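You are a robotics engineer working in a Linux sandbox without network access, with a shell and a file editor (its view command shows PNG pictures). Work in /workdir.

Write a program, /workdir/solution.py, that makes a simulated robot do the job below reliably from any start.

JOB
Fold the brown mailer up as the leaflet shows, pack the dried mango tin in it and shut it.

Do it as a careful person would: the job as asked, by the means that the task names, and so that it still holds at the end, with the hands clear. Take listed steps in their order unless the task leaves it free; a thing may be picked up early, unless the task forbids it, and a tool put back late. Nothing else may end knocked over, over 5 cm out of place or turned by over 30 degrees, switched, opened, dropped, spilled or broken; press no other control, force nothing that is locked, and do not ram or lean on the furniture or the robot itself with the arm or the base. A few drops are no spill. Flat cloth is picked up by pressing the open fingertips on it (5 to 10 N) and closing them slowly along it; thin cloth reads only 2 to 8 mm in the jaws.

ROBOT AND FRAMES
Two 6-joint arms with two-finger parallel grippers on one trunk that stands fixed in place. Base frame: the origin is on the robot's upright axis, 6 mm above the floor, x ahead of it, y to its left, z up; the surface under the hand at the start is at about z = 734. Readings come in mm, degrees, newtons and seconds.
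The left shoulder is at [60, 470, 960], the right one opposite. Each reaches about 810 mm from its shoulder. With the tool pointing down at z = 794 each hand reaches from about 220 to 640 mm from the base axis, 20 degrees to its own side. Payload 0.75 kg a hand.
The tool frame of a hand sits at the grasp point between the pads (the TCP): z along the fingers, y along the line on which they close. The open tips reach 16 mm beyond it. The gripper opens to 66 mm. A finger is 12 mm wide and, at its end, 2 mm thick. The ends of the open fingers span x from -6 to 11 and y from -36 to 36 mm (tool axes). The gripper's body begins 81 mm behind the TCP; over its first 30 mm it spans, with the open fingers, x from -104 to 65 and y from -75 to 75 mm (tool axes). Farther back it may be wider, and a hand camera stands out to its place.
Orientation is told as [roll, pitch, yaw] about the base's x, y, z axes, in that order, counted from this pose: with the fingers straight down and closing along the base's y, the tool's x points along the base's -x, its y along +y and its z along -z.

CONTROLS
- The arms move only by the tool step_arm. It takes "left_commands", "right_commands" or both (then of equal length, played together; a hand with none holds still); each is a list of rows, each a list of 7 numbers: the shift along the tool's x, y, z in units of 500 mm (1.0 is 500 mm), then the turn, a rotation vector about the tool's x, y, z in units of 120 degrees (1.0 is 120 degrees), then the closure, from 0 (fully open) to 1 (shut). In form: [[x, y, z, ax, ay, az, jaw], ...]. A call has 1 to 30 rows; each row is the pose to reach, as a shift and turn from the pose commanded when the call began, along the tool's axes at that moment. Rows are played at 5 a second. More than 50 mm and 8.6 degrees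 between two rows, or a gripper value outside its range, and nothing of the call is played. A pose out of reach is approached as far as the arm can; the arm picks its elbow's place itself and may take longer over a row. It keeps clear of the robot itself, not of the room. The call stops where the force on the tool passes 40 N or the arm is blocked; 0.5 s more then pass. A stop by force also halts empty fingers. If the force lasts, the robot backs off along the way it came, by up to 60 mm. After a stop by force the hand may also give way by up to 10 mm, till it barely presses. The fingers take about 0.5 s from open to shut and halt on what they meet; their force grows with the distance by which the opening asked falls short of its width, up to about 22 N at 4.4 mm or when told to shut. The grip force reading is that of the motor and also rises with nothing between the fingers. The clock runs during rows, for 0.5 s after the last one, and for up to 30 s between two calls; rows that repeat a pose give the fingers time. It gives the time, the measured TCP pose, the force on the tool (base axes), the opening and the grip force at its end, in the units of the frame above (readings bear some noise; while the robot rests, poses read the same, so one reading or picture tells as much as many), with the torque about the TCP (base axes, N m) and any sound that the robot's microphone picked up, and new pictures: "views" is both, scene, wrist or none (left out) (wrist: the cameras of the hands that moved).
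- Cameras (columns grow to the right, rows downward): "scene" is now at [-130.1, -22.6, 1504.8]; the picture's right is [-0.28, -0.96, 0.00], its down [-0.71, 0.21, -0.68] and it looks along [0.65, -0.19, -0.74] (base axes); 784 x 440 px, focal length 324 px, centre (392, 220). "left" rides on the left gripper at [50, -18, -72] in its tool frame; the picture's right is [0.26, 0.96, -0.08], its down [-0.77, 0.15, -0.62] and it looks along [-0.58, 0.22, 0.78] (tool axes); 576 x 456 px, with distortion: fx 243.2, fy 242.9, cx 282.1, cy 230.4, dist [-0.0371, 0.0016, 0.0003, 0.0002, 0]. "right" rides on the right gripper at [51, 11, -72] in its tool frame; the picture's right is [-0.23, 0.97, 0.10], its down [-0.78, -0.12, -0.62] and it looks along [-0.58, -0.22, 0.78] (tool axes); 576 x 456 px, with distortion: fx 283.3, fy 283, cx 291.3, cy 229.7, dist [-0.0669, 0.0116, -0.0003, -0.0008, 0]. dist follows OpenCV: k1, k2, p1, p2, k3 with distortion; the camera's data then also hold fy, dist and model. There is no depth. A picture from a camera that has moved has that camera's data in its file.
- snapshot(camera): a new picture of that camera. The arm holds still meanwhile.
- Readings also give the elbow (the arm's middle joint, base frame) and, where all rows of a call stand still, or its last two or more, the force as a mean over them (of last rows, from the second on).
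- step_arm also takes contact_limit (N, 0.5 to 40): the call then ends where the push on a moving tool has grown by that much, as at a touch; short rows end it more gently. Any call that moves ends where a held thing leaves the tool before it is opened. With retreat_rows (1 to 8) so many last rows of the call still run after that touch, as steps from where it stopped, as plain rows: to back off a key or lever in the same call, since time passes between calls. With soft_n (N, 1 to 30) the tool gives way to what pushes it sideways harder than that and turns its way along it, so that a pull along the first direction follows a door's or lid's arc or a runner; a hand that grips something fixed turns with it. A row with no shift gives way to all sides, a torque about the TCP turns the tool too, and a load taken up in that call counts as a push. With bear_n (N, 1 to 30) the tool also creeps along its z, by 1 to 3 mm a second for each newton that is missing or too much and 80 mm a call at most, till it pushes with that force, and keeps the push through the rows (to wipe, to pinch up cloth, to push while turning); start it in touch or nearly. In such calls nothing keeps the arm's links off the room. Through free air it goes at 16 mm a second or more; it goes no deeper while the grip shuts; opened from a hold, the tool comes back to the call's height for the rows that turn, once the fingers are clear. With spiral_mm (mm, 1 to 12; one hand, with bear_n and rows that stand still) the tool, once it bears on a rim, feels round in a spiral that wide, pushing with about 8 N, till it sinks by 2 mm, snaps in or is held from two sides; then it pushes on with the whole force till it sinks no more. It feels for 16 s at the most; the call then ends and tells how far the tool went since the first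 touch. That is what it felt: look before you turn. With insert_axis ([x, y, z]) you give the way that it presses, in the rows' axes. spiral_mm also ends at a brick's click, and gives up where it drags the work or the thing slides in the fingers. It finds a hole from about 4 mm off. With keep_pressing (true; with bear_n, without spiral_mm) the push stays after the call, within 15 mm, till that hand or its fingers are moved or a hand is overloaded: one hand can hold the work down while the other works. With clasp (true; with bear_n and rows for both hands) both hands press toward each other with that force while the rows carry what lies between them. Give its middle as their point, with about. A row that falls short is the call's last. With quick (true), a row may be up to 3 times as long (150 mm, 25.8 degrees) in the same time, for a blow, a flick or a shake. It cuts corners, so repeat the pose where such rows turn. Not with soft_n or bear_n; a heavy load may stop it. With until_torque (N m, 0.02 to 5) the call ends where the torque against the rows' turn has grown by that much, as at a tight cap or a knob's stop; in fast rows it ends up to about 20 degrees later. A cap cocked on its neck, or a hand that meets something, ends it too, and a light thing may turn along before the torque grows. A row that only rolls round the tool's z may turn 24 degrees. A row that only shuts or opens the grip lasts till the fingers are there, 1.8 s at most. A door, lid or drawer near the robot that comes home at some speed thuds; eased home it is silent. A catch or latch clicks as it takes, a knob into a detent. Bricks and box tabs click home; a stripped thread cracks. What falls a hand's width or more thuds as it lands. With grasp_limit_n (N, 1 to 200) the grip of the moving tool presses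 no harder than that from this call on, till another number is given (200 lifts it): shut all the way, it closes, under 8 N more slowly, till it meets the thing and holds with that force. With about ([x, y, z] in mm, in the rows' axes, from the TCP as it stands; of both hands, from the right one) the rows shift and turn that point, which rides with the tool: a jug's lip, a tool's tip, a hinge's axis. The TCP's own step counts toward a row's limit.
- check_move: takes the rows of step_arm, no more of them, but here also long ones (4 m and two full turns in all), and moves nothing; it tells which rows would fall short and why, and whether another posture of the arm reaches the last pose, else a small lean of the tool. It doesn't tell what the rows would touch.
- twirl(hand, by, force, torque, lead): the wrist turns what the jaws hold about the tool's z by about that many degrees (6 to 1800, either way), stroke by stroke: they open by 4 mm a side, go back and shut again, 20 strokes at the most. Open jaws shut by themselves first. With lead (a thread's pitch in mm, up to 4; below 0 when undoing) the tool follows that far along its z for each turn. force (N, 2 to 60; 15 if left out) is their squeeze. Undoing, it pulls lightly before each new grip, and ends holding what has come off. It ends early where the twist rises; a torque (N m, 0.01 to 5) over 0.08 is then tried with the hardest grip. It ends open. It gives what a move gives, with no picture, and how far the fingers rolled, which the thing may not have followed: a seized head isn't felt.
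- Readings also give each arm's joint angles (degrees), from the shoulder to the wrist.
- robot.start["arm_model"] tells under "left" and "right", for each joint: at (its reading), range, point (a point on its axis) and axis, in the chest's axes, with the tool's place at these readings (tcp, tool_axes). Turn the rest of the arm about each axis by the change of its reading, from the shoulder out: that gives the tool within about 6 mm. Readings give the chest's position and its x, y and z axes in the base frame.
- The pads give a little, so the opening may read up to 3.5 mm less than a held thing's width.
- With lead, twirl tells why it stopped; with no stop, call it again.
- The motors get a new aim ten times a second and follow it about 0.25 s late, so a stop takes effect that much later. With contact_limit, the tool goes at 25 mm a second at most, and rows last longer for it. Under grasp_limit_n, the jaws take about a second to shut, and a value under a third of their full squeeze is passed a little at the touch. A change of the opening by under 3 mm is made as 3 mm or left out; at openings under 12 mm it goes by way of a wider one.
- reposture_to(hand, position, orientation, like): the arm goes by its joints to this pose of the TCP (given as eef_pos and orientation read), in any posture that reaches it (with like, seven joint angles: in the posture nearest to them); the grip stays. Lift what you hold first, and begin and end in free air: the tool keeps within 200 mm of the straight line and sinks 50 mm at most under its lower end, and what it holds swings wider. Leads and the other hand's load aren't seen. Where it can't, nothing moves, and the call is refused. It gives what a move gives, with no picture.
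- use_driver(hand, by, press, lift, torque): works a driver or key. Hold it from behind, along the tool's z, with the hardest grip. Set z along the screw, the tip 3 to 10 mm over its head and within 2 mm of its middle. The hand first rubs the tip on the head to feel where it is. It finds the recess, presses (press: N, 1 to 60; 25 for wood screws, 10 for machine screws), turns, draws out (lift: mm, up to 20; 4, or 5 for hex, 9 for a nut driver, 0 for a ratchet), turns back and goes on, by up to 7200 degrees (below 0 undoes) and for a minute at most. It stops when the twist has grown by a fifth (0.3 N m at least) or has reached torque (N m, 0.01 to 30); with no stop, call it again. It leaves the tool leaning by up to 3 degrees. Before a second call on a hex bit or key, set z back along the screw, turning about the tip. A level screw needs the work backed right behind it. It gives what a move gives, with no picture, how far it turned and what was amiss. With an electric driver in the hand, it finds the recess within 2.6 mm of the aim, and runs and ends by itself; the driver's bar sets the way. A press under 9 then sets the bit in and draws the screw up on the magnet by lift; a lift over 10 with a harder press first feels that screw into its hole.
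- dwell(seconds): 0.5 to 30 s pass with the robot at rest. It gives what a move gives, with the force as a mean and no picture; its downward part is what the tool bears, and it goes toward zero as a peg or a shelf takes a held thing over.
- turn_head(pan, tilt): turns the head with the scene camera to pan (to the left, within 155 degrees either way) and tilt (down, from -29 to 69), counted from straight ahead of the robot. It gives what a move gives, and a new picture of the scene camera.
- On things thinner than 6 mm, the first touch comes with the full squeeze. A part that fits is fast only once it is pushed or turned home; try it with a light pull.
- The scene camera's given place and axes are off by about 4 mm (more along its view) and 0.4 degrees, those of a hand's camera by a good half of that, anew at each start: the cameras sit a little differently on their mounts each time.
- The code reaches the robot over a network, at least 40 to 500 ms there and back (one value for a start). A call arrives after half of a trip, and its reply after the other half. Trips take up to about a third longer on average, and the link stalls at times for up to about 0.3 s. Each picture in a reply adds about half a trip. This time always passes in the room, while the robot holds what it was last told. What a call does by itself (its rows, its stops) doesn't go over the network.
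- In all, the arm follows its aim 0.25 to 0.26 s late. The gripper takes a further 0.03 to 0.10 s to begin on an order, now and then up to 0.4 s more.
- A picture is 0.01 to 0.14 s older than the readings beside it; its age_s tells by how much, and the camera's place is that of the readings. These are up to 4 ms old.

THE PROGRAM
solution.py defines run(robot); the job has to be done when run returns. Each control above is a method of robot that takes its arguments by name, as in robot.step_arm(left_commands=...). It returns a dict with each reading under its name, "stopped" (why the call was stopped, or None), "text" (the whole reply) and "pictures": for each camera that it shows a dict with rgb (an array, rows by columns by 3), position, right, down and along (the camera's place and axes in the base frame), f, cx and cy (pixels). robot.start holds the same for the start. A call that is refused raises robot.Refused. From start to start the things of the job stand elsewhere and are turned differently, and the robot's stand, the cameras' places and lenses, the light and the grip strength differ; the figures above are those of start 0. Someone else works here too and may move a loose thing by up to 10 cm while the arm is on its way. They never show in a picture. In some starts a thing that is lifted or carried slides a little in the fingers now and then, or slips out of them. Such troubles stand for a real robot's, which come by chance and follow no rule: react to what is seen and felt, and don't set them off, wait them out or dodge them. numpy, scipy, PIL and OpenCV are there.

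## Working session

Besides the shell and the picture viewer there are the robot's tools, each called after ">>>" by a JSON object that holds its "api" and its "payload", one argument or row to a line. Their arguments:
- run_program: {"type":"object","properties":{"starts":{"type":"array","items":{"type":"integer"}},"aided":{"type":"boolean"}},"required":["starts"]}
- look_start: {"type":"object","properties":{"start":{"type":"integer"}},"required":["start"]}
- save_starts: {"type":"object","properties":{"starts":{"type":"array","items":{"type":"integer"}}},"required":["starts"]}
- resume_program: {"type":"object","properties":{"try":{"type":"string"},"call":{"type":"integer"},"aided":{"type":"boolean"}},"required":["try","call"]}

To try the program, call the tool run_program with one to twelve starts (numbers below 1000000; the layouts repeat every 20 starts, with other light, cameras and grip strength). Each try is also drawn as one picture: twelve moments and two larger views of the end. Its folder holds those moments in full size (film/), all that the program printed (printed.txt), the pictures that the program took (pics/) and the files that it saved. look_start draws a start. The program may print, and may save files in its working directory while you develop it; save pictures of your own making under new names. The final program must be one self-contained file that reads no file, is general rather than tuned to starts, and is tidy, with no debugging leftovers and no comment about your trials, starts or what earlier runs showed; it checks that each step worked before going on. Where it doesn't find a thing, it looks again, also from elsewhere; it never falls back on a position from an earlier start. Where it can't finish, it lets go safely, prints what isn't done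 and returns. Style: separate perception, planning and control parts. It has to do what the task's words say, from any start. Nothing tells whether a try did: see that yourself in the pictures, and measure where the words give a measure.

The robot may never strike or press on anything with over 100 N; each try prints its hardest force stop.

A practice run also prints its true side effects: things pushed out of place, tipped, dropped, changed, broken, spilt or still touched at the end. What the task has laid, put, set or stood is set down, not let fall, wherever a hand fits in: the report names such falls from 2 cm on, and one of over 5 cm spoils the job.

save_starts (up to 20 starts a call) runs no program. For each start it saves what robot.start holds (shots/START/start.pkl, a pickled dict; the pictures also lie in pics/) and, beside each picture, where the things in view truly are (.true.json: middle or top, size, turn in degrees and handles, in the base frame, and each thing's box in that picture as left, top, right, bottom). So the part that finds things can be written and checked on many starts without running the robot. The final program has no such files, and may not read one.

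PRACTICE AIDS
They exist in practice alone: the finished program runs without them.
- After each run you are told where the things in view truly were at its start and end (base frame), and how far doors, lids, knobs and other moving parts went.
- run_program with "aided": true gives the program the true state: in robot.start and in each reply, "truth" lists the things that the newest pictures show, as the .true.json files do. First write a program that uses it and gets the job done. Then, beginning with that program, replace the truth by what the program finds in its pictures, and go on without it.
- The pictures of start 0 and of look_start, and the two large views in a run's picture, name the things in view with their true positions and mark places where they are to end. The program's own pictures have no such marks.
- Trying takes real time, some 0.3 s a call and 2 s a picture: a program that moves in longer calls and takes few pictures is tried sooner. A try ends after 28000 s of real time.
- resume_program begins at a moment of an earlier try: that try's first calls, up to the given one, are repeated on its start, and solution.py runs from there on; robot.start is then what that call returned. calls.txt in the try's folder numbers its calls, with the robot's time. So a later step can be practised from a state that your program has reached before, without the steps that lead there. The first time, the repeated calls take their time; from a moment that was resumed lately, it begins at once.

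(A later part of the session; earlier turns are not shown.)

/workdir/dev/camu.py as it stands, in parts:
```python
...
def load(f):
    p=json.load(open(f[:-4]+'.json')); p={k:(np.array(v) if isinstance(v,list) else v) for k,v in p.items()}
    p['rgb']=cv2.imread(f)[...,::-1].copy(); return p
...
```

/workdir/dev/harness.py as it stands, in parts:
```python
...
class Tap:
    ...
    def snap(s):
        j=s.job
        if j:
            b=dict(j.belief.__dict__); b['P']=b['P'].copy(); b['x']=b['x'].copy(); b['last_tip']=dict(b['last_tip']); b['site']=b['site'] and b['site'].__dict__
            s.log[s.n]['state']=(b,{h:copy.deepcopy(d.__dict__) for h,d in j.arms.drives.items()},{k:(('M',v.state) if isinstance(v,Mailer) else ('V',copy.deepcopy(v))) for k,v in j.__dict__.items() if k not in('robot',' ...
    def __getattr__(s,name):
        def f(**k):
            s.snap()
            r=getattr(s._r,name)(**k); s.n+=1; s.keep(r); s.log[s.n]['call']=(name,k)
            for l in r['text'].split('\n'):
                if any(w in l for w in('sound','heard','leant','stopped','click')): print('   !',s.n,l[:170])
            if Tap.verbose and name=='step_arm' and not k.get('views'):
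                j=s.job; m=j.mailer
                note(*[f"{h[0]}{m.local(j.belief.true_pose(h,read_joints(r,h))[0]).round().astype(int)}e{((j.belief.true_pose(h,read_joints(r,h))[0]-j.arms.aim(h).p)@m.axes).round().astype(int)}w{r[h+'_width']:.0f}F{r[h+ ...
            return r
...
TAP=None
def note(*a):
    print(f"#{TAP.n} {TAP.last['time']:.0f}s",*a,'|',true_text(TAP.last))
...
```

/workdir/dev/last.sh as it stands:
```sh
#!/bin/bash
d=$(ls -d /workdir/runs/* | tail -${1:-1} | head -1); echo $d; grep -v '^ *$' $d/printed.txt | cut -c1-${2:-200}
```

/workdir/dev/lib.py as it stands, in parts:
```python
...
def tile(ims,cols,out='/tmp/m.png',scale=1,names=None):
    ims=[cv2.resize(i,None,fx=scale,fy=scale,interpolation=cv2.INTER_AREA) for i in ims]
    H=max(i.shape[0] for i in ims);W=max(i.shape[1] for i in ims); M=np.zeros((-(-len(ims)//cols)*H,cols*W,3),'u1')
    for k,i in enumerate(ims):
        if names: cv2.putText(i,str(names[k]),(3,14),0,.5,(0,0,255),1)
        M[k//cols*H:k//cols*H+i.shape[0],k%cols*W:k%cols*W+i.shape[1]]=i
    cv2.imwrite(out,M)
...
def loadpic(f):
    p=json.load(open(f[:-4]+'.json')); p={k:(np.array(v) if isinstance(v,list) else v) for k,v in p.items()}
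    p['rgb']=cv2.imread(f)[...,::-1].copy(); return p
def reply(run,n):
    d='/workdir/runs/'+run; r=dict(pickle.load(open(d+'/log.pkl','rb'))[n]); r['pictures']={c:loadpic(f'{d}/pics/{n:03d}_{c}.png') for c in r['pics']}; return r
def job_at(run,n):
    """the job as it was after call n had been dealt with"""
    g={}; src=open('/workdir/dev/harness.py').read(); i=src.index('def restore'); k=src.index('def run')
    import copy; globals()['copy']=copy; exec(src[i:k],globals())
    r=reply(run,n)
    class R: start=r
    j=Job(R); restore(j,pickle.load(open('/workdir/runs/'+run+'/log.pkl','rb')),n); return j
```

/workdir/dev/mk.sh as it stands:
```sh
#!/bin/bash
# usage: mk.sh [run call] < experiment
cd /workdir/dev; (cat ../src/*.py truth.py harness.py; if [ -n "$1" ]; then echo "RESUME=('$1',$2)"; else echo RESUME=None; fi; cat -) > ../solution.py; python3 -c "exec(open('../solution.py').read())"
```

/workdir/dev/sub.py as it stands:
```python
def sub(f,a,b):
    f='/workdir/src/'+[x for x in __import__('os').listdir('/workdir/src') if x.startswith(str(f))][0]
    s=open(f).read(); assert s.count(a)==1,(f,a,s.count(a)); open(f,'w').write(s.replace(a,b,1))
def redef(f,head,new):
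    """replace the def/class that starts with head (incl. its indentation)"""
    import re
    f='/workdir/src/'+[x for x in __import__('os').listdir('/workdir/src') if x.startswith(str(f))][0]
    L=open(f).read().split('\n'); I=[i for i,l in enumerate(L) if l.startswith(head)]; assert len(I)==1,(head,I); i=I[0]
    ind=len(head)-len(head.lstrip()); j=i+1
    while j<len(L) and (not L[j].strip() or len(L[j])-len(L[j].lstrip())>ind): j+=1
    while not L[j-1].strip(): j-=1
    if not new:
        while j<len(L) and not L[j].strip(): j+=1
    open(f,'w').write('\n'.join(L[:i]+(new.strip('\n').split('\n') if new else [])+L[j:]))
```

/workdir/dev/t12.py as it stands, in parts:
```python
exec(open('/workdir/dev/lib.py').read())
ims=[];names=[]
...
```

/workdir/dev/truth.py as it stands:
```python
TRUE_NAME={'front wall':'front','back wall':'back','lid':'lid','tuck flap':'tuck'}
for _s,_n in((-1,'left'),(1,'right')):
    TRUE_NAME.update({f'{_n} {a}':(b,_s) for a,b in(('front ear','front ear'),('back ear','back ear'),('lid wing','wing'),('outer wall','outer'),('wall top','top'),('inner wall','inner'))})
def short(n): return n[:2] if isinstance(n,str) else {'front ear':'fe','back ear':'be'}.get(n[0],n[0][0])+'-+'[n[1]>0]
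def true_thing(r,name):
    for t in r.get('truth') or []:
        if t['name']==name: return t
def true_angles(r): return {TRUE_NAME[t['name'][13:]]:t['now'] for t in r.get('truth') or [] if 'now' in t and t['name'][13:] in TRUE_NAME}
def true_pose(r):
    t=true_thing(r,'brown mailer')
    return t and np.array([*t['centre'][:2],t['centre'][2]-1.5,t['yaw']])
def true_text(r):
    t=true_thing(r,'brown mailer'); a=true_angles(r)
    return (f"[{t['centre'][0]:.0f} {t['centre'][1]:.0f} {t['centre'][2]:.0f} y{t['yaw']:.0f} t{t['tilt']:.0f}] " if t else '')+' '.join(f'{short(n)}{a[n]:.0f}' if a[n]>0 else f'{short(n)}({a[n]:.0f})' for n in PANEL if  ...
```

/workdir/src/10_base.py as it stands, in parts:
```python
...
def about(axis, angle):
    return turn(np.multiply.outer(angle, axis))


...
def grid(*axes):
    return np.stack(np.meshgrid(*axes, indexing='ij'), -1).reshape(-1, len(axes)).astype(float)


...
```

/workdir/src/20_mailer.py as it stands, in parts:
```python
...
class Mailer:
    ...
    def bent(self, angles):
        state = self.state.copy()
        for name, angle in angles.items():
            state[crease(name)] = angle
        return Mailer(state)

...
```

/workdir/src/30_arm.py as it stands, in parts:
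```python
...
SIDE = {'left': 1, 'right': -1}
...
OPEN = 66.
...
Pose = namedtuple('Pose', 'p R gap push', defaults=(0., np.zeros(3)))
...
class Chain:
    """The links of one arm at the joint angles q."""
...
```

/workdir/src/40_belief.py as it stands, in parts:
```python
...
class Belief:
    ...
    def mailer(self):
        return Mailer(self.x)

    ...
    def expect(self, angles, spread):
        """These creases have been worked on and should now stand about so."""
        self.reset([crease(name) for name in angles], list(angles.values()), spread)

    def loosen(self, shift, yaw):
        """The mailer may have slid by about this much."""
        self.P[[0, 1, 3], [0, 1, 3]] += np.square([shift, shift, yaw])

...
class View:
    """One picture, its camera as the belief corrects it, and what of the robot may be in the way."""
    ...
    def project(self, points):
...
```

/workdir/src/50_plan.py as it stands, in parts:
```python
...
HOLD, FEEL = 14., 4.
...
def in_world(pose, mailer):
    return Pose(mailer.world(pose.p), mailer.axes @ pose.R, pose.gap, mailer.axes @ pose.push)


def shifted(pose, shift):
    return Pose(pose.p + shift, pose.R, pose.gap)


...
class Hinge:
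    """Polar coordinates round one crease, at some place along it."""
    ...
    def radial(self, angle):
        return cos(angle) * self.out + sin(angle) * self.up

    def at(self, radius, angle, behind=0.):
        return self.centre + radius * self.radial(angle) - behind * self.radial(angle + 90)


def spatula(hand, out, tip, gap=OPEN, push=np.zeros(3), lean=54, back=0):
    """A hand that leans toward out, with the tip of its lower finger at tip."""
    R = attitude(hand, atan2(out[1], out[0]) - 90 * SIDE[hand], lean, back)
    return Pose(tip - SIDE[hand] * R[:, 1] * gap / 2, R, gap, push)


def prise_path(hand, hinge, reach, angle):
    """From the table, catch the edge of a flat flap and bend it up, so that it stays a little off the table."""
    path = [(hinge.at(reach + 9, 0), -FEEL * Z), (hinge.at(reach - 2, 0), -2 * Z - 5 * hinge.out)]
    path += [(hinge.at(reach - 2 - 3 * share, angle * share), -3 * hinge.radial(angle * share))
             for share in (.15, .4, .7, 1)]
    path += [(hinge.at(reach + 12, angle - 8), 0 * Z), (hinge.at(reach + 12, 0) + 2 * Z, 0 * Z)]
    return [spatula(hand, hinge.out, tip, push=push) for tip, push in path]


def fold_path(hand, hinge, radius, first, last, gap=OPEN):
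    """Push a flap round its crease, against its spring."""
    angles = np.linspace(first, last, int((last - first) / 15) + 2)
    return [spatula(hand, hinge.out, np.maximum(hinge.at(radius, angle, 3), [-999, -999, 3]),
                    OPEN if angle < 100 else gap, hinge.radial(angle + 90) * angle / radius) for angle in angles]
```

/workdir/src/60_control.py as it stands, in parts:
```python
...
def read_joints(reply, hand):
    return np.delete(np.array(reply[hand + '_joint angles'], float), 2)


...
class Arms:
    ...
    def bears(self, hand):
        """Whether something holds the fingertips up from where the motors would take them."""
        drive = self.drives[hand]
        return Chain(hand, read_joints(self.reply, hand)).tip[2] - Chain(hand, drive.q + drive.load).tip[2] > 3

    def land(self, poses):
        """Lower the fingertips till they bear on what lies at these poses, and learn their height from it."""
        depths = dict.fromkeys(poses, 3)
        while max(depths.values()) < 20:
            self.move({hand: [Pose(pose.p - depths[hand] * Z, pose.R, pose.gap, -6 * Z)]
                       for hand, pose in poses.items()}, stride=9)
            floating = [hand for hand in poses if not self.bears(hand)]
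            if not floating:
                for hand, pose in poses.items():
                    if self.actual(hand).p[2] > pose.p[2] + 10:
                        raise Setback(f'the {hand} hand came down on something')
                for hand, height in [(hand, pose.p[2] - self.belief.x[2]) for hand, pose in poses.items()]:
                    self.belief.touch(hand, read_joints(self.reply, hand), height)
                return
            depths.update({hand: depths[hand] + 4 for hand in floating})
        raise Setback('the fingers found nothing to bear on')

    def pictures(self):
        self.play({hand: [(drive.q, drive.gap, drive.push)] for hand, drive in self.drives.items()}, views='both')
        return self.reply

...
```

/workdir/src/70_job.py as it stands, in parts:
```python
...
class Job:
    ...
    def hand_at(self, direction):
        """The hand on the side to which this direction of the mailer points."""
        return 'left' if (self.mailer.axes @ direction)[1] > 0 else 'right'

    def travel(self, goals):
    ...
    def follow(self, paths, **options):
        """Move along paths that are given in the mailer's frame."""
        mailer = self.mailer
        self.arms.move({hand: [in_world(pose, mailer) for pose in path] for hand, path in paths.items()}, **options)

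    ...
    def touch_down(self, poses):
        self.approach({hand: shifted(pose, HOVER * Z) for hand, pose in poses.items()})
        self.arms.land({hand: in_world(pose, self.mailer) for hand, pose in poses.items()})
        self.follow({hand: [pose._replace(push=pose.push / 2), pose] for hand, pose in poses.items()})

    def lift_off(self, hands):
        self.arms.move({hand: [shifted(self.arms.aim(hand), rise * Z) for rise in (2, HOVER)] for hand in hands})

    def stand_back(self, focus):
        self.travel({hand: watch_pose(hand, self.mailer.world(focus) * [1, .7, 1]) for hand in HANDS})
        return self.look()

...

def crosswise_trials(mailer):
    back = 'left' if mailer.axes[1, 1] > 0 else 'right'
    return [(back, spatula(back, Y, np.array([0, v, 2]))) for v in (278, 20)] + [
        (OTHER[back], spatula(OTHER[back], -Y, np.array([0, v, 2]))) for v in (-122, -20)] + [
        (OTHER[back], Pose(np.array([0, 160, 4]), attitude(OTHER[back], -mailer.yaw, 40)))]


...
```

>>> {"api": "resume_program", "payload": {
  "try": "026_start0",
  "call": 23,
  "aided": true
}}

```text
start 0: the program ran to its end; ended at 109 s after 22 calls; force stops 0; side effects: none; picture: runs/028_start0/film.png
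truly, at the start (base frame, mm): brown mailer middle [366.0, 130.0, 735.0], turned 48.0 degrees; dried mango tin middle [428.0, -286.0, 751.0], turned -156.0 degrees; brown mailer inside top [363.0, 133.0, 737.0], turned 48.0 degrees; brown mailer right outer wall middle [444.0, 217.0, 735.0], turned to -0.0 degrees (shut 90.0, open 0.0); brown mailer right wall top middle [464.0, 240.0, 735.0], turned to 0.0 degrees (shut 90.0, open 0.0); brown mailer right back ear middle [380.0, 268.0, 735.0], turned to 0.0 degrees (shut 90.0, open 0.0); brown mailer right inner wall middle [484.0, 261.0, 735.0], turned to 0.0 degrees (shut 90.0, open 0.0); brown mailer right front ear middle [501.0, 159.0, 735.0], turned to -0.0 degrees (shut 90.0, open 0.0); brown mailer back wall middle [304.0, 185.0, 735.0], turned to -0.0 degrees (shut 90.0, open 0.0); brown mailer front wall middle [427.0, 75.0, 735.0], turned to 0.0 degrees (shut 90.0, open 0.0); brown mailer right lid wing middle [308.0, 314.0, 735.0], turned to 0.0 degrees (shut 90.0, open 0.0); brown mailer lid middle [243.0, 240.0, 735.0], turned to -0.0 degrees (shut 90.0, open 0.0); brown mailer left front ear middle [351.0, -8.0, 735.0], turned to -0.0 degrees (shut 90.0, open 0.0); brown mailer left outer wall middle [287.0, 42.0, 735.0], turned to -0.0 degrees (shut 90.0, open 0.0); brown mailer left back ear middle [230.0, 101.0, 735.0], turned to 0.0 degrees (shut 90.0, open 0.0); brown mailer left inner wall middle [247.0, -2.0, 735.0], turned to 0.0 degrees (shut 90.0, open 0.0)
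truly, at the end (base frame, mm): brown mailer middle [404.0, -40.0, 735.0], turned 12.0 degrees; dried mango tin middle [504.0, -368.0, 751.0], turned -155.0 degrees; brown mailer inside top [403.0, -36.0, 737.0], turned 12.0 degrees; brown mailer tuck flap middle [355.0, 185.0, 756.0], turned to 62.5 degrees (shut 90.0, open 0.0); brown mailer lid middle [369.0, 121.0, 735.0], turned to -0.0 degrees (shut 90.0, open 0.0); brown mailer left lid wing middle [272.0, 101.0, 735.0], turned to 0.1 degrees (shut 90.0, open 0.0); brown mailer back wall middle [386.0, 41.0, 735.0], turned to 0.0 degrees (shut 90.0, open 0.0); brown mailer right lid wing middle [465.0, 143.0, 735.0], turned to 0.1 degrees (shut 90.0, open 0.0); brown mailer left front ear middle [311.0, -144.0, 735.0], turned to 0.0 degrees (shut 90.0, open 0.0); brown mailer left back ear middle [277.0, 16.0, 735.0], turned to 0.1 degrees (shut 90.0, open 0.0); brown mailer front wall middle [421.0, -121.0, 735.0], turned to 0.0 degrees (shut 90.0, open 0.0); brown mailer right back ear middle [496.0, 64.0, 735.0], turned to 0.1 degrees (shut 90.0, open 0.0); brown mailer left outer wall middle [289.0, -65.0, 735.0], turned to 0.1 degrees (shut 90.0, open 0.0); brown mailer left wall top middle [260.0, -71.0, 735.0], turned to -0.0 degrees (shut 90.0, open 0.0); brown mailer left inner wall middle [231.0, -77.0, 735.0], turned to -0.0 degrees (shut 90.0, open 0.0); brown mailer right outer wall middle [518.0, -15.0, 735.0], turned to 0.1 degrees (shut 90.0, open 0.0)
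truly, parts that move: brown mailer right outer wall turns from 90 (shut) to 0 (open) degrees: -0 at the start, -0 to 0.1 on the way, 0.1 at the end; brown mailer right wall top turns from 90 (shut) to 0 (open) degrees: 0 at the start, 0 to 0 on the way, 0 at the end; brown mailer right back ear turns from 90 (shut) to 0 (open) degrees: 0 at the start, 0 to 0.1 on the way, 0.1 at the end; brown mailer right inner wall turns from 90 (shut) to 0 (open) degrees: 0 at the start, 0 to 0 on the way, 0 at the end; brown mailer right front ear turns from 90 (shut) to 0 (open) degrees: -0 at the start, -0 to -0 on the way, 0 at the end; brown mailer back wall turns from 90 (shut) to 0 (open) degrees: -0 at the start, -0 to -0 on the way, 0 at the end; brown mailer front wall turns from 90 (shut) to 0 (open) degrees: 0 at the start, 0 to 0.1 on the way, 0 at the end; brown mailer right lid wing turns from 90 (shut) to 0 (open) degrees: 0 at the start, 0 to 0.1 on the way, 0.1 at the end
```

```bash
cd /workdir; dev/last.sh
```

```text
/workdir/runs/028_start0
#24 61s l[-1 255 53]e[-1 -1 -1]w66F2 r[-1 158 29]e[-1 -2 0]w0F3 | [401 -42 735 y13 t0] 
#25 62s look q0.92 [395 -46 737 y13]  | [401 -42 735 y13 t0] 
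#26 64s l[-1 259 27]e[-1 3 2]w63F30 r[3 160 3]e[3 0 2]w0F13 | [402 -37 735 y13 t0] 
#27 66s l[-1 258 28]e[-1 2 0]w64F7 r[1 159 4]e[1 -1 0]w0F18 | [402 -37 735 y13 t0] 
#28 68s l[6 241 53]e[6 13 -7]w66F-0 | [403 -40 735 y12 t0] tu30
#29 70s l[0 258 31]e[0 -1 0]w66F3 | [403 -40 735 y12 t0] tu11
#30 73s l[3 186 55]e[3 3 -2]w66F5 | [403 -40 735 y12 t0] tu123
#31 75s l[5 262 71]e[5 -3 3]w66F-6 | [403 -40 735 y12 t0] tu62
#32 77s r[0 158 26]e[0 -2 -3]w0F-6 | [403 -39 735 y12 t0] tu62
#33 81s l[-43 383 154]e[0 0 3]w66F-4 r[-134 -7 151]e[0 0 0]w66F-2 | [403 -39 735 y12 t0] tu62
#34 82s look q0.88 [396 -43 736 y12] tu60 | [403 -39 735 y12 t0] tu62
#34 82s == done crease_tuck | [403 -39 735 y12 t0] tu62
#35 86s l[27 18 26]e[-1 0 -3]w0F3 r[29 -99 53]e[1 2 0]w66F3 | [403 -39 735 y12 t0] 
#36 87s look q0.91 [396 -43 736 y12] tu61 | [403 -39 735 y12 t0] 
#37 90s l[29 19 3]e[1 1 2]w0F15 r[28 -103 27]e[0 -2 2]w64F21 | [403 -40 735 y12 t0] 
#38 91s l[29 19 5]e[1 1 1]w0F22 r[29 -99 28]e[1 2 0]w64F8 | [403 -40 735 y12 t0] 
#39 94s r[24 -63 62]e[-4 7 -3]w66F-4 | [403 -40 735 y12 t0] 
#40 96s r[29 -101 30]e[1 3 0]w66F2 | [403 -40 735 y12 t0] 
#41 100s r[22 0 37]e[-6 2 -6]w66F3 | [403 -40 735 y12 t0] 
#42 102s r[30 -98 79]e[2 1 1]w66F-4 | [403 -40 735 y12 t0] 
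#43 104s l[29 21 24]e[1 3 -5]w0F-6 | [404 -40 735 y12 t0] 
#44 107s l[-14 183 151]e[-1 -1 0]w66F-2 r[-95 -207 155]e[1 -1 3]w66F-1 | [404 -40 735 y12 t0] tu62
#45 108s look q0.91 [397 -44 735 y12] tu61 | [404 -40 735 y12 t0] tu62
#45 108s == done raise_front | [404 -40 735 y12 t0] tu62
```

```bash
cd /workdir; python3 - <<'E'
exec(open('/workdir/dev/sub.py').read())
redef(50,'def prise_path','''
def prise_path(hand, hinge, reach, angle):
    """From the table, catch the edge of a flat flap and bend it up, so that it stays a little off the table."""
    path = [(hinge.at(reach + 9, 0), -FEEL * Z)]
    path += [(hinge.at(reach - 3, 0), -FEEL * Z - push * hinge.out) for push in (5, 6, 6)]
    path += [(hinge.at(reach - 3 - 2 * share, angle * share), -3.5 * hinge.radial(angle * share - 15))
             for share in (.15, .4, .7, 1)]
    path += [(hinge.at(reach + 12, angle - 8), 0 * Z), (hinge.at(reach + 12, 0) + 2 * Z, 0 * Z)]
    return [spatula(hand, hinge.out, tip, push=push) for tip, push in path]
''')
sub(60,"dict.fromkeys(poses, 3)","dict.fromkeys(poses, 4)")
sub(60,"Pose(pose.p - depths[hand] * Z, pose.R, pose.gap, -6 * Z)]\n                       for","shifted(pose, -depths[hand] * Z)] for")
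sub(60,".tip[2] > 3",".tip[2] > 2.5")
sub(60,"depths[hand] + 4","depths[hand] + 3")
sub(70,'''

def crosswise_trials''','''
    def raise_walls(self):
        front, back = Hinge(self.mailer, 'front', 28), Hinge(self.mailer, 'back', 0)
        a, b = self.hand_at(front.out), self.hand_at(back.out)
        prise = prise_path(a, front, 54.8, 48)
        fold = fold_path(a, front, 37, 0, 160, gap=0)
        holder = self.plan.holder(b, grid([28], [18]), [self.mailer.bent({'front': x}) for x in (90, 125, 160)], prise[:1] + fold[::2])
        self.touch_down({a: prise[0], b: holder})
        self.follow({a: prise[1:4]}, stride=6)
        self.follow({a: prise[4:-2]}, stride=6)
        self.follow({a: prise[-2:]}, stride=10)
        self.follow({a: fold}, stride=12)
        self.belief.expect({'front': 160}, 3)
        self.lift_off([b])
        first = [spatula(b, back.out, back.at(r, angle)) for r, angle in ((215, 7), (182, 9), (178, 20), (174, 35), (170, 50), (215, 35), (215, 5))]
        self.travel({b: in_world(shifted(first[0], 20 * Z), self.mailer)})
        for pose in first:
            self.follow({b: [pose]}, stride=15)
        for r, angle, gap in ((150, 3, OPEN), (148, 15, OPEN), (145, 30, 0), (140, 50, 0), (130, 70, 0), (110, 85, 0), (75, 90, 0), (38, 85, 0)):
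            self.follow({b: [spatula(b, back.out, back.at(r, angle), gap)]}, stride=15)
        fold = fold_path(b, back, 38, 100, 160, gap=0)
        for pose in fold:
            self.follow({b: [pose]}, stride=12)
        self.arms.pictures()
        self.follow({b: [spatula(b, back.out, back.at(38, 110, 3), 0), spatula(b, back.out, back.at(60, 35), 0), spatula(b, back.out, back.at(130, 20), 0)]})
        self.follow({a: [spatula(a, front.out, front.at(38, 110, 3), 0), spatula(a, front.out, front.at(70, 45), 0)]})
        self.belief.expect({'front': 88, 'back': 88, 'lid': -20}, 15)
        self.belief.expect({'tuck': 60}, 10)
        self.belief.loosen(3, 1.5)
        self.stand_back(0 * X)


def crosswise_trials''')
E
python3 - <<'E'
s=open('/workdir/dev/harness.py').read()
s=s.replace("            s.snap()\n            r=getattr","            s.snap(); quiet=k.get('views')\n            if Tap.verbose==2 and name=='step_arm' and not quiet: k['views']='scene'\n            r=getattr").replace("and not k.get('views'):","and not quiet:")
open('/workdir/dev/harness.py','w').write(s)
E
dev/mk.sh 028_start0 34 <<'E'
def main(j):
    Tap.verbose=2
    for st in (j.raise_walls,):
        st(); note('== done',st.__name__)
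E
```

```text
(no output)
```

>>> {"api": "resume_program", "payload": {
  "try": "028_start0",
  "call": 34,
  "aided": true
}}

```text
start 0: the program ran to its end; ended at 153 s after 36 calls; force stops 0; side effects: none; picture: runs/029_start0/film.png
truly, at the start (base frame, mm): brown mailer middle [366.0, 130.0, 735.0], turned 48.0 degrees; dried mango tin middle [428.0, -286.0, 751.0], turned -156.0 degrees; brown mailer inside top [363.0, 133.0, 737.0], turned 48.0 degrees; brown mailer right outer wall middle [444.0, 217.0, 735.0], turned to -0.0 degrees (shut 90.0, open 0.0); brown mailer right wall top middle [464.0, 240.0, 735.0], turned to 0.0 degrees (shut 90.0, open 0.0); brown mailer right back ear middle [380.0, 268.0, 735.0], turned to 0.0 degrees (shut 90.0, open 0.0); brown mailer right inner wall middle [484.0, 261.0, 735.0], turned to 0.0 degrees (shut 90.0, open 0.0); brown mailer right front ear middle [501.0, 159.0, 735.0], turned to -0.0 degrees (shut 90.0, open 0.0); brown mailer back wall middle [304.0, 185.0, 735.0], turned to -0.0 degrees (shut 90.0, open 0.0); brown mailer front wall middle [427.0, 75.0, 735.0], turned to 0.0 degrees (shut 90.0, open 0.0); brown mailer right lid wing middle [308.0, 314.0, 735.0], turned to 0.0 degrees (shut 90.0, open 0.0); brown mailer lid middle [243.0, 240.0, 735.0], turned to -0.0 degrees (shut 90.0, open 0.0); brown mailer left front ear middle [351.0, -8.0, 735.0], turned to -0.0 degrees (shut 90.0, open 0.0); brown mailer left outer wall middle [287.0, 42.0, 735.0], turned to -0.0 degrees (shut 90.0, open 0.0); brown mailer left back ear middle [230.0, 101.0, 735.0], turned to 0.0 degrees (shut 90.0, open 0.0); brown mailer left inner wall middle [247.0, -2.0, 735.0], turned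 to 0.0 degrees (shut 90.0, open 0.0)
truly, at the end (base frame, mm): brown mailer middle [384.0, 1.0, 735.0], turned 12.0 degrees; dried mango tin middle [504.0, -368.0, 751.0], turned -155.0 degrees; brown mailer inside top [383.0, 5.0, 737.0], turned 12.0 degrees; brown mailer tuck flap middle [336.0, 230.0, 753.0], turned to 50.9 degrees (shut 90.0, open 0.0); brown mailer lid middle [350.0, 162.0, 735.0], turned to -0.0 degrees (shut 90.0, open 0.0); brown mailer left lid wing middle [253.0, 143.0, 735.0], turned to 0.1 degrees (shut 90.0, open 0.0); brown mailer back wall middle [367.0, 83.0, 735.0], turned to 0.0 degrees (shut 90.0, open 0.0); brown mailer left front ear middle [290.0, -102.0, 735.0], turned to 0.0 degrees (shut 90.0, open 0.0); brown mailer left back ear middle [257.0, 58.0, 735.0], turned to 0.1 degrees (shut 90.0, open 0.0); brown mailer right lid wing middle [447.0, 183.0, 735.0], turned to 0.1 degrees (shut 90.0, open 0.0); brown mailer front wall middle [400.0, -80.0, 735.0], turned to 0.0 degrees (shut 90.0, open 0.0); brown mailer right back ear middle [477.0, 104.0, 735.0], turned to 0.1 degrees (shut 90.0, open 0.0); brown mailer left outer wall middle [268.0, -23.0, 735.0], turned to -0.0 degrees (shut 90.0, open 0.0); brown mailer left wall top middle [239.0, -29.0, 735.0], turned to 0.0 degrees (shut 90.0, open 0.0); brown mailer left inner wall middle [210.0, -35.0, 735.0], turned to 0.0 degrees (shut 90.0, open 0.0); brown mailer right outer wall middle [499.0, 25.0, 735.0], turned to -0.0 degrees (shut 90.0, open 0.0)
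truly, parts that move: brown mailer right outer wall turns from 90 (shut) to 0 (open) degrees: -0 at the start, -0 to 0.1 on the way, -0 at the end; brown mailer right wall top turns from 90 (shut) to 0 (open) degrees: 0 at the start, 0 to 0.1 on the way, 0.1 at the end; brown mailer right back ear turns from 90 (shut) to 0 (open) degrees: 0 at the start, 0 to 0.1 on the way, 0.1 at the end; brown mailer right inner wall turns from 90 (shut) to 0 (open) degrees: 0 at the start, 0 to 0.1 on the way, 0.1 at the end; brown mailer right front ear turns from 90 (shut) to 0 (open) degrees: -0 at the start, -0 to -0 on the way, 0 at the end; brown mailer back wall turns from 90 (shut) to 0 (open) degrees: -0 at the start, -0.1 to 0.4 on the way, 0 at the end; brown mailer front wall turns from 90 (shut) to 0 (open) degrees: 0 at the start, 0 to 0.2 on the way, 0 at the end; brown mailer right lid wing turns from 90 (shut) to 0 (open) degrees: 0 at the start, 0 to 0.1 on the way, 0.1 at the end
```

```bash
cd /workdir; dev/last.sh
```

```text
/workdir/runs/029_start0
#35 86s l[28 18 25]e[0 0 -4]w0F3 r[29 -100 53]e[1 1 0]w66F2 | [403 -39 735 y12 t0] 
#36 87s look q0.91 [396 -43 736 y12] tu61 | [403 -39 735 y12 t0] 
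#37 89s l[30 16 4]e[2 -2 4]w0F9 r[30 -99 28]e[2 2 4]w64F11 | [403 -39 735 y12 t0] 
#38 91s l[29 16 3]e[1 -2 -1]w0F15 r[29 -98 28]e[1 2 -1]w65F7 | [403 -39 735 y12 t0] 
#39 93s r[31 -91 28]e[3 -2 0]w66F7 | [402 -39 735 y12 t0] 
#40 96s r[21 -61 61]e[-7 9 -4]w66F-3 | [402 -39 735 y12 t0] 
#41 98s r[28 -101 30]e[0 3 0]w66F4 | [402 -39 735 y12 t0] 
#42 103s r[23 -18 13]e[-5 5 -4]w0F4 | [403 -38 735 y12 t0] 
#43 105s l[28 17 27]e[0 -1 -2]w0F-5 | [402 -38 735 y12 t0] 
#44 108s l[-2 248 76]e[-2 -3 1]w66F2 | [402 -38 735 y12 t0] tu62
#45 109s l[-1 250 54]e[-1 -1 0]w66F4 | [402 -38 735 y12 t0] tu62
#46 111s l[0 217 57]e[0 0 0]w66F3 | [402 -39 735 y12 t0] tu62
#47 112s l[2 203 93]e[2 -2 3]w66F-5 | [401 -55 735 y11 t0] tu62
#48 114s l[0 180 132]e[0 0 4]w66F-4 | [401 -55 735 y11 t0] tu62
#49 116s l[1 147 159]e[1 1 1]w66F-5 | [401 -55 735 y11 t0] tu62
#50 118s l[2 213 155]e[2 0 4]w66F-3 | [401 -55 735 y11 t0] tu62
#51 120s l[-1 251 46]e[-1 0 -1]w66F3 | [401 -55 735 y11 t0] tu62
#52 122s l[1 188 36]e[1 1 0]w66F3 | [401 -57 735 y11 t0] tu62
#53 124s l[1 179 70]e[1 -1 3]w66F-6 | [398 -83 735 y10 t0] tu62
#54 126s l[2 180 76]e[2 -2 2]w0F-6 | [398 -89 735 y10 t0] tu62
#55 128s l[2 148 108]e[2 1 -1]w0F-6 | [398 -89 735 y10 t0] tu62
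#56 130s l[1 102 122]e[1 1 -1]w0F2 | [398 -89 735 y10 t0] tu62
#57 131s l[2 68 109]e[2 2 -2]w0F3 | [398 -89 735 y10 t0] tu62
#58 133s l[3 59 74]e[3 2 -3]w0F3 | [398 -89 735 y10 t0] tu62
#59 134s l[1 62 37]e[1 2 -3]w0F4 | [398 -89 735 y10 t0] tu57
#60 136s l[-4 52 37]e[-4 -1 -2]w0F3 | [398 -89 735 y10 t0] tu56
#61 137s l[-3 45 34]e[-4 -1 -4]w0F3 | [398 -89 735 y10 t0] tu56
#62 138s l[-4 39 30]e[-4 1 -5]w0F4 | [398 -89 735 y10 t0] tu56
#63 139s l[-2 32 24]e[-2 1 -6]w0F3 | [398 -89 735 y10 t0] tu56
#64 140s l[-2 28 18]e[-2 2 -6]w0F3 | [398 -89 735 y10 t0] tu56
#65 141s l[0 25 9]e[0 3 -8]w0F6 | [398 -89 735 y10 t0] tu56
#67 145s l[1 176 48]e[1 -3 2]w0F-6 | [384 1 735 y12 t0] tu51
#68 147s r[29 -106 52]e[1 0 1]w0F-5 | [384 1 735 y12 t0] tu51
#69 151s l[-46 227 150]e[-2 1 0]w66F-4 r[-125 -164 155]e[2 1 5]w66F-1 | [384 1 735 y12 t0] tu51
#70 152s look q0.35 [379 -4 736 y12] fr46 ba58 li(-20) tu35 | [384 1 735 y12 t0] tu51
#70 152s == done raise_walls | [384 1 735 y12 t0] tu51
```

```bash
cd /workdir; dev/mk.sh 029_start0 39 <<'E'
def main(j):
    Tap.verbose=1
    front=Hinge(j.mailer,'front',28); a='right'
    j.arms.pictures()
    for d,z,push in ((3,2,(6,0)),(3,4,(6,0)),(3,6,(6,0)),(3,9,(6,0))):
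        j.follow({a:[spatula(a,front.out,front.at(54.8-d,0)+z*Z,push=-push[0]*front.out-push[1]*Z)]}); j.arms.pictures(); print(TAP.last['right_wrist_force'])
E
cat > dev/crop.py <<'E'
# crop.py run cam half n n n ... : crops round the fingertips (or mailer for scene)
exec(open('/workdir/dev/lib.py').read())
run,cam,half=sys.argv[1],sys.argv[2],int(sys.argv[3]); ims=[]
for n in sys.argv[4:]:
    r=reply(run,int(n)); v=View(cam,r,Belief()); im=cv2.imread(f'/workdir/runs/{run}/pics/{int(n):03d}_{cam}.png')
    if cam=='scene': c=v.project(r['state'][0]['x'][:3]+40*Z+about(Z,r['state'][0]['x'][3])@[0,40,0])
    else: ch=Chain(cam,read_joints(r,cam)); c=v.project(ch.tip+ch.R[:,1]*SIDE[cam]*r[cam+'_width']/2)
    im=cv2.getRectSubPix(im,(2*half,int(1.5*half)),tuple(map(float,c.round()+.5))); im=cv2.resize(im,(380,285),interpolation=cv2.INTER_CUBIC)
    ims.append(im if cam=='scene' else im[::-1,::-1].copy())
tile(ims,4,names=sys.argv[4:])
E
```

```text
(no output)
```

>>> {"api": "resume_program", "payload": {
  "try": "029_start0",
  "call": 39,
  "aided": true
}}

```text
start 0: the program ran to its end; ended at 105 s after 9 calls; force stops 0; side effects: mailer is still touched; mailer front is still touched; picture: runs/030_start0/film.png
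truly, at the start (base frame, mm): brown mailer middle [366.0, 130.0, 735.0], turned 48.0 degrees; dried mango tin middle [428.0, -286.0, 751.0], turned -156.0 degrees; brown mailer inside top [363.0, 133.0, 737.0], turned 48.0 degrees; brown mailer right outer wall middle [444.0, 217.0, 735.0], turned to -0.0 degrees (shut 90.0, open 0.0); brown mailer right wall top middle [464.0, 240.0, 735.0], turned to 0.0 degrees (shut 90.0, open 0.0); brown mailer right back ear middle [380.0, 268.0, 735.0], turned to 0.0 degrees (shut 90.0, open 0.0); brown mailer right inner wall middle [484.0, 261.0, 735.0], turned to 0.0 degrees (shut 90.0, open 0.0); brown mailer right front ear middle [501.0, 159.0, 735.0], turned to -0.0 degrees (shut 90.0, open 0.0); brown mailer back wall middle [304.0, 185.0, 735.0], turned to -0.0 degrees (shut 90.0, open 0.0); brown mailer front wall middle [427.0, 75.0, 735.0], turned to 0.0 degrees (shut 90.0, open 0.0); brown mailer right lid wing middle [308.0, 314.0, 735.0], turned to 0.0 degrees (shut 90.0, open 0.0); brown mailer lid middle [243.0, 240.0, 735.0], turned to -0.0 degrees (shut 90.0, open 0.0); brown mailer left front ear middle [351.0, -8.0, 735.0], turned to -0.0 degrees (shut 90.0, open 0.0); brown mailer left outer wall middle [287.0, 42.0, 735.0], turned to -0.0 degrees (shut 90.0, open 0.0); brown mailer left back ear middle [230.0, 101.0, 735.0], turned to 0.0 degrees (shut 90.0, open 0.0); brown mailer left inner wall middle [247.0, -2.0, 735.0], turned to 0.0 degrees (shut 90.0, open 0.0)
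truly, at the end (base frame, mm): brown mailer middle [402.0, -39.0, 735.0], turned 12.0 degrees; dried mango tin middle [504.0, -368.0, 751.0], turned -155.0 degrees; brown mailer inside top [402.0, -35.0, 737.0], turned 12.0 degrees; brown mailer front wall middle [419.0, -119.0, 739.0], turned to 7.9 degrees (shut 90.0, open 0.0); brown mailer back wall middle [385.0, 43.0, 735.0], turned to 0.0 degrees (shut 90.0, open 0.0); brown mailer right outer wall middle [517.0, -14.0, 735.0], turned to 0.0 degrees (shut 90.0, open 0.0); brown mailer right front ear middle [529.0, -95.0, 739.0], turned to 0.0 degrees (shut 90.0, open 0.0); brown mailer right back ear middle [495.0, 65.0, 735.0], turned to 0.1 degrees (shut 90.0, open 0.0); brown mailer right wall top middle [547.0, -8.0, 735.0], turned to 0.0 degrees (shut 90.0, open 0.0); brown mailer lid middle [369.0, 122.0, 735.0], turned to -0.0 degrees (shut 90.0, open 0.0); brown mailer right inner wall middle [575.0, -2.0, 735.0], turned to 0.0 degrees (shut 90.0, open 0.0); brown mailer left front ear middle [309.0, -141.0, 739.0], turned to 0.0 degrees (shut 90.0, open 0.0); brown mailer right lid wing middle [465.0, 144.0, 735.0], turned to 0.1 degrees (shut 90.0, open 0.0); brown mailer left outer wall middle [287.0, -63.0, 735.0], turned to 0.1 degrees (shut 90.0, open 0.0); brown mailer left back ear middle [276.0, 18.0, 735.0], turned to 0.1 degrees (shut 90.0, open 0.0); brown mailer left wall top middle [258.0, -69.0, 735.0], turned to -0.0 degrees (shut 90.0, open 0.0)
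truly, parts that move: brown mailer right outer wall turns from 90 (shut) to 0 (open) degrees: -0 at the start, -0 to -0 on the way, 0 at the end; brown mailer right wall top turns from 90 (shut) to 0 (open) degrees: 0 at the start, 0 to 0 on the way, 0 at the end; brown mailer right back ear turns from 90 (shut) to 0 (open) degrees: 0 at the start, 0 to 0.1 on the way, 0.1 at the end; brown mailer right inner wall turns from 90 (shut) to 0 (open) degrees: 0 at the start, 0 to 0 on the way, 0 at the end; brown mailer right front ear turns from 90 (shut) to 0 (open) degrees: -0 at the start, -0 to -0 on the way, 0 at the end; brown mailer back wall turns from 90 (shut) to 0 (open) degrees: -0 at the start, -0 to -0 on the way, 0 at the end; brown mailer front wall turns from 90 (shut) to 0 (open) degrees: 0 at the start, 0 to 7.9 on the way, 7.9 at the end; brown mailer right lid wing turns from 90 (shut) to 0 (open) degrees: 0 at the start, 0 to 0.1 on the way, 0.1 at the end
```

```bash
cd /workdir; dev/last.sh; python3 dev/crop.py 030_start0 right 100 40 42 44 48
```

```text
/workdir/runs/030_start0
#41 96s r[31 -91 30]e[3 -2 0]w66F-6 | [402 -39 735 y12 t0] 
[4.1, -7.0, -5.8]
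#43 98s r[31 -91 32]e[3 -2 0]w66F-6 | [402 -39 735 y12 t0] fr3
[8.6, -4.5, -6.9]
#45 101s r[31 -90 35]e[3 -1 0]w66F-7 | [402 -39 735 y12 t0] fr5
[12.0, -2.3, -6.9]
#47 103s r[30 -90 38]e[2 -2 0]w66F-7 | [402 -39 735 y12 t0] fr8
[11.0, -3.1, -7.2]Traceback (most recent call last):
  File "/workdir/dev/crop.py", line 5, in <module>
    r=reply(run,int(n)); v=View(cam,r,Belief()); im=cv2.imread(f'/workdir/runs/{run}/pics/{int(n):03d}_{cam}.png')
  File "<string>", line 25, in reply
  File "<string>", line 22, in loadpic
FileNotFoundError: [Errno 2] No such file or directory: '/workdir/runs/030_start0/pics/040_scene.json'
```

View /tmp/m.png

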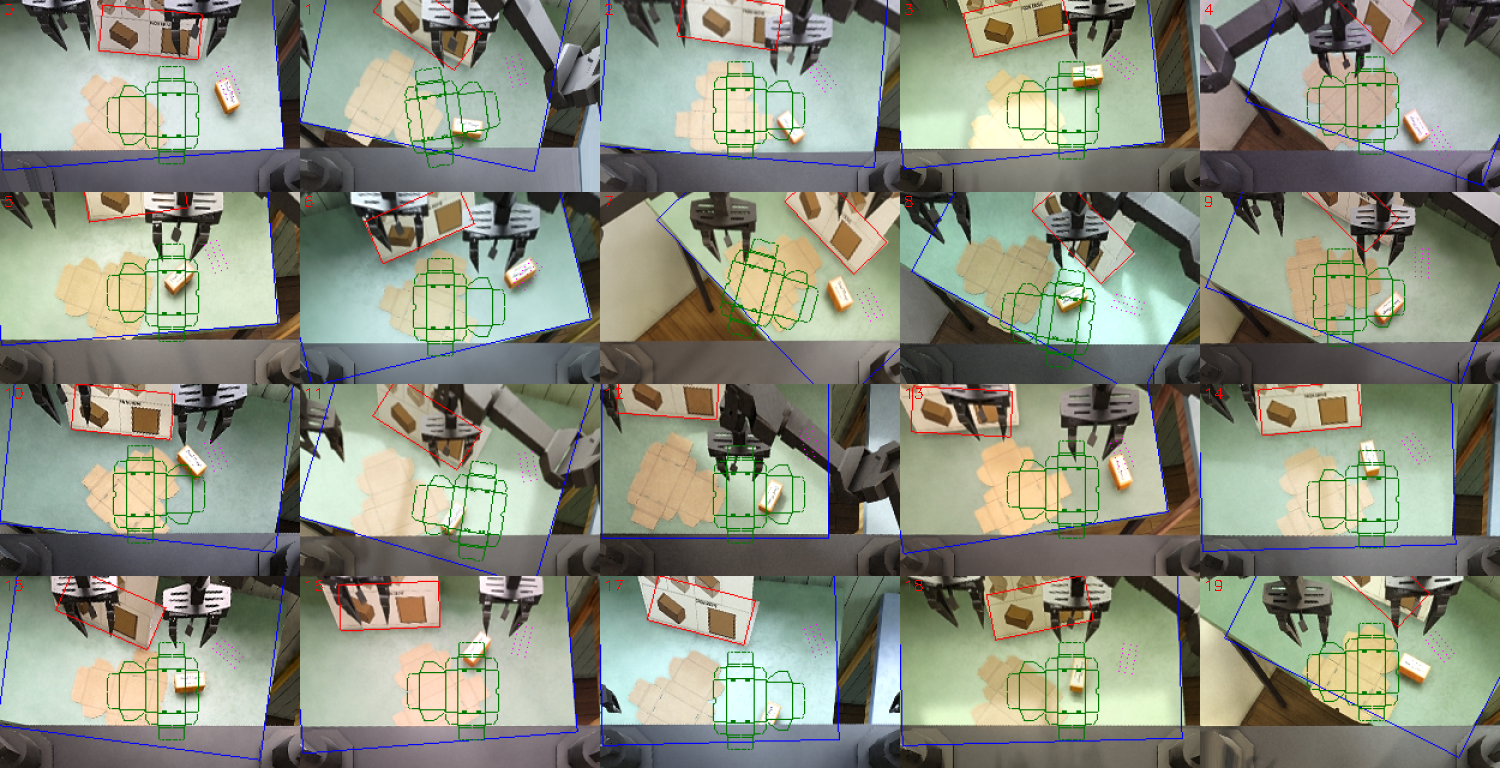

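```bash
cd /workdir; ls runs/030_start0/pics | head -4; python3 - <<'E'
exec(open('/workdir/dev/sub.py').read())
s=open('dev/lib.py').read().replace("r=dict(pickle.load(open(d+'/log.pkl','rb'))[n]); r['pictures']={c:loadpic(f'{d}/pics/{n:03d}_{c}.png')","L=runlog(run); r=dict(L[n]); r['pictures']={c:loadpic(f'{d}/pics/{n-min(L):03d}_{c}.png')").replace("def reply(","@lru_cache(4)\ndef runlog(run): return pickle.load(open('/workdir/runs/'+run+'/log.pkl','rb'))\ndef reply("); open('dev/lib.py','w').write(s)
s=open('dev/crop.py').read().replace("im=cv2.imread(f'/workdir/runs/{run}/pics/{int(n):03d}_{cam}.png')","im=r['pictures'][cam]['rgb'][...,::-1].copy()"); open('dev/crop.py','w').write(s)
redef(50,'def prise_path','''
def prise_path(hand, hinge, reach, angle):
    """From the table, catch the edge of a flat flap and bend it up, so that it stays a little off the table."""
    path = [(hinge.at(reach + 9, 0), -FEEL * Z), (hinge.at(reach - 3, 0), -FEEL * Z - 6 * hinge.out)]
    path += [(hinge.at(reach - 3.5 - share, angle * share), -6 * hinge.radial(angle * share / 2))
             for share in (0, .04, .1, .2, .4, .7, 1)]
    path += [(hinge.at(reach + 12, angle - 8), 0 * Z), (hinge.at(reach + 12, 0) + 2 * Z, 0 * Z)]
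    return [spatula(hand, hinge.out, tip, push=push) for tip, push in path]
''')
sub(70,'''        self.follow({a: prise[1:4]}, stride=6)
        self.follow({a: prise[4:-2]}, stride=6)
''','''        self.follow({a: prise[1:-2]}, stride=6)
''')
E
dev/mk.sh 029_start0 34 <<'E'
RESUME=('028_start0',34)
def main(j):
    Tap.verbose=2
    for st in (j.raise_walls,):
        st(); note('== done',st.__name__)
E
```

```text
056_scene.json
056_scene.png
057_left.json
057_left.png
```

>>> {"api": "resume_program", "payload": {
  "try": "028_start0",
  "call": 34,
  "aided": true
}}

```text
start 0: the program ran to its end; ended at 102 s after 7 calls; force stops 0; side effects: mailer is still touched; mailer front is still touched; picture: runs/031_start0/film.png
truly, at the start (base frame, mm): brown mailer middle [366.0, 130.0, 735.0], turned 48.0 degrees; dried mango tin middle [428.0, -286.0, 751.0], turned -156.0 degrees; brown mailer inside top [363.0, 133.0, 737.0], turned 48.0 degrees; brown mailer right outer wall middle [444.0, 217.0, 735.0], turned to -0.0 degrees (shut 90.0, open 0.0); brown mailer right wall top middle [464.0, 240.0, 735.0], turned to 0.0 degrees (shut 90.0, open 0.0); brown mailer right back ear middle [380.0, 268.0, 735.0], turned to 0.0 degrees (shut 90.0, open 0.0); brown mailer right inner wall middle [484.0, 261.0, 735.0], turned to 0.0 degrees (shut 90.0, open 0.0); brown mailer right front ear middle [501.0, 159.0, 735.0], turned to -0.0 degrees (shut 90.0, open 0.0); brown mailer back wall middle [304.0, 185.0, 735.0], turned to -0.0 degrees (shut 90.0, open 0.0); brown mailer front wall middle [427.0, 75.0, 735.0], turned to 0.0 degrees (shut 90.0, open 0.0); brown mailer right lid wing middle [308.0, 314.0, 735.0], turned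 to 0.0 degrees (shut 90.0, open 0.0); brown mailer lid middle [243.0, 240.0, 735.0], turned to -0.0 degrees (shut 90.0, open 0.0); brown mailer left front ear middle [351.0, -8.0, 735.0], turned to -0.0 degrees (shut 90.0, open 0.0); brown mailer left outer wall middle [287.0, 42.0, 735.0], turned to -0.0 degrees (shut 90.0, open 0.0); brown mailer left back ear middle [230.0, 101.0, 735.0], turned to 0.0 degrees (shut 90.0, open 0.0); brown mailer left inner wall middle [247.0, -2.0, 735.0], turned to 0.0 degrees (shut 90.0, open 0.0)
truly, at the end (base frame, mm): brown mailer middle [402.0, -37.0, 735.0], turned 12.0 degrees; dried mango tin middle [504.0, -368.0, 751.0], turned -155.0 degrees; brown mailer inside top [401.0, -33.0, 737.0], turned 12.0 degrees; brown mailer front wall middle [410.0, -75.0, 755.0], turned to 131.5 degrees (shut 90.0, open 0.0); brown mailer back wall middle [385.0, 45.0, 735.0], turned to 0.0 degrees (shut 90.0, open 0.0); brown mailer right front ear middle [520.0, -53.0, 754.0], turned to 0.0 degrees (shut 90.0, open 0.0); brown mailer right outer wall middle [517.0, -13.0, 735.0], turned to 0.1 degrees (shut 90.0, open 0.0); brown mailer right back ear middle [495.0, 66.0, 735.0], turned to 0.1 degrees (shut 90.0, open 0.0); brown mailer lid middle [368.0, 124.0, 735.0], turned to -0.0 degrees (shut 90.0, open 0.0); brown mailer right inner wall middle [575.0, -1.0, 735.0], turned to 0.0 degrees (shut 90.0, open 0.0); brown mailer left front ear middle [300.0, -99.0, 754.0], turned to 0.0 degrees (shut 90.0, open 0.0); brown mailer right lid wing middle [465.0, 146.0, 735.0], turned to 0.1 degrees (shut 90.0, open 0.0); brown mailer left outer wall middle [287.0, -61.0, 735.0], turned to 0.1 degrees (shut 90.0, open 0.0); brown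 mailer left back ear middle [275.0, 20.0, 735.0], turned to 0.1 degrees (shut 90.0, open 0.0); brown mailer left wall top middle [257.0, -67.0, 735.0], turned to -0.0 degrees (shut 90.0, open 0.0); brown mailer left lid wing middle [271.0, 105.0, 735.0], turned to 0.1 degrees (shut 90.0, open 0.0)
truly, parts that move: brown mailer right outer wall turns from 90 (shut) to 0 (open) degrees: -0 at the start, -0 to 0.1 on the way, 0.1 at the end; brown mailer right wall top turns from 90 (shut) to 0 (open) degrees: 0 at the start, 0 to 0 on the way, 0 at the end; brown mailer right back ear turns from 90 (shut) to 0 (open) degrees: 0 at the start, 0 to 0.1 on the way, 0.1 at the end; brown mailer right inner wall turns from 90 (shut) to 0 (open) degrees: 0 at the start, 0 to 0 on the way, 0 at the end; brown mailer right front ear turns from 90 (shut) to 0 (open) degrees: -0 at the start, -0 to -0 on the way, 0 at the end; brown mailer back wall turns from 90 (shut) to 0 (open) degrees: -0 at the start, -0 to -0 on the way, 0 at the end; brown mailer front wall turns from 90 (shut) to 0 (open) degrees: 0 at the start, 0 to 131.5 on the way, 131.5 at the end; brown mailer right lid wing turns from 90 (shut) to 0 (open) degrees: 0 at the start, 0 to 0.1 on the way, 0.1 at the end
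```

```bash
cd /workdir; dev/last.sh
```

```text
/workdir/runs/031_start0
#35 86s l[28 18 25]e[0 0 -4]w0F2 r[29 -100 53]e[1 1 0]w66F2 | [403 -39 735 y12 t0] 
#36 87s look q0.91 [396 -42 736 y12] tu61 | [403 -39 735 y12 t0] 
#37 89s l[30 17 4]e[2 -1 4]w0F8 r[31 -99 28]e[3 2 3]w65F12 | [403 -39 735 y12 t0] 
#38 91s l[30 17 4]e[2 -1 0]w0F17 r[30 -99 28]e[2 2 0]w64F8 | [402 -39 735 y12 t0] 
#39 95s r[16 -51 64]e[-12 20 -1]w66F-4 | [402 -37 735 y12 t0] fr4
#40 97s r[30 -102 31]e[2 2 1]w66F3 | [402 -37 735 y12 t0] fr4
   ! 41 stopped in row 16 (right hand): the held thing left the tool; the commanded pose is now the measured one
#41 102s r[28 -30 32]e[0 -8 15]w0F1 | [402 -37 735 y12 t0] fr132
  File "solution.py", line 1537, in main
    st(); note('== done',st.__name__)
  File "solution.py", line 1424, in raise_walls
    self.follow({a: fold}, stride=12)
  File "solution.py", line 1304, in follow
    self.arms.move({hand: [in_world(pose, mailer) for pose in path] for hand, path in paths.items()}, **options)
  File "solution.py", line 1217, in move
    self.play(steps, **options)
  File "solution.py", line 1270, in play
    raise Setback(f"the move was stopped: {self.reply['stopped']}")
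<run_path>.Setback: the move was stopped: stopped in row 16 (right hand): the held thing left the tool; the commanded pose is now the measured one
```

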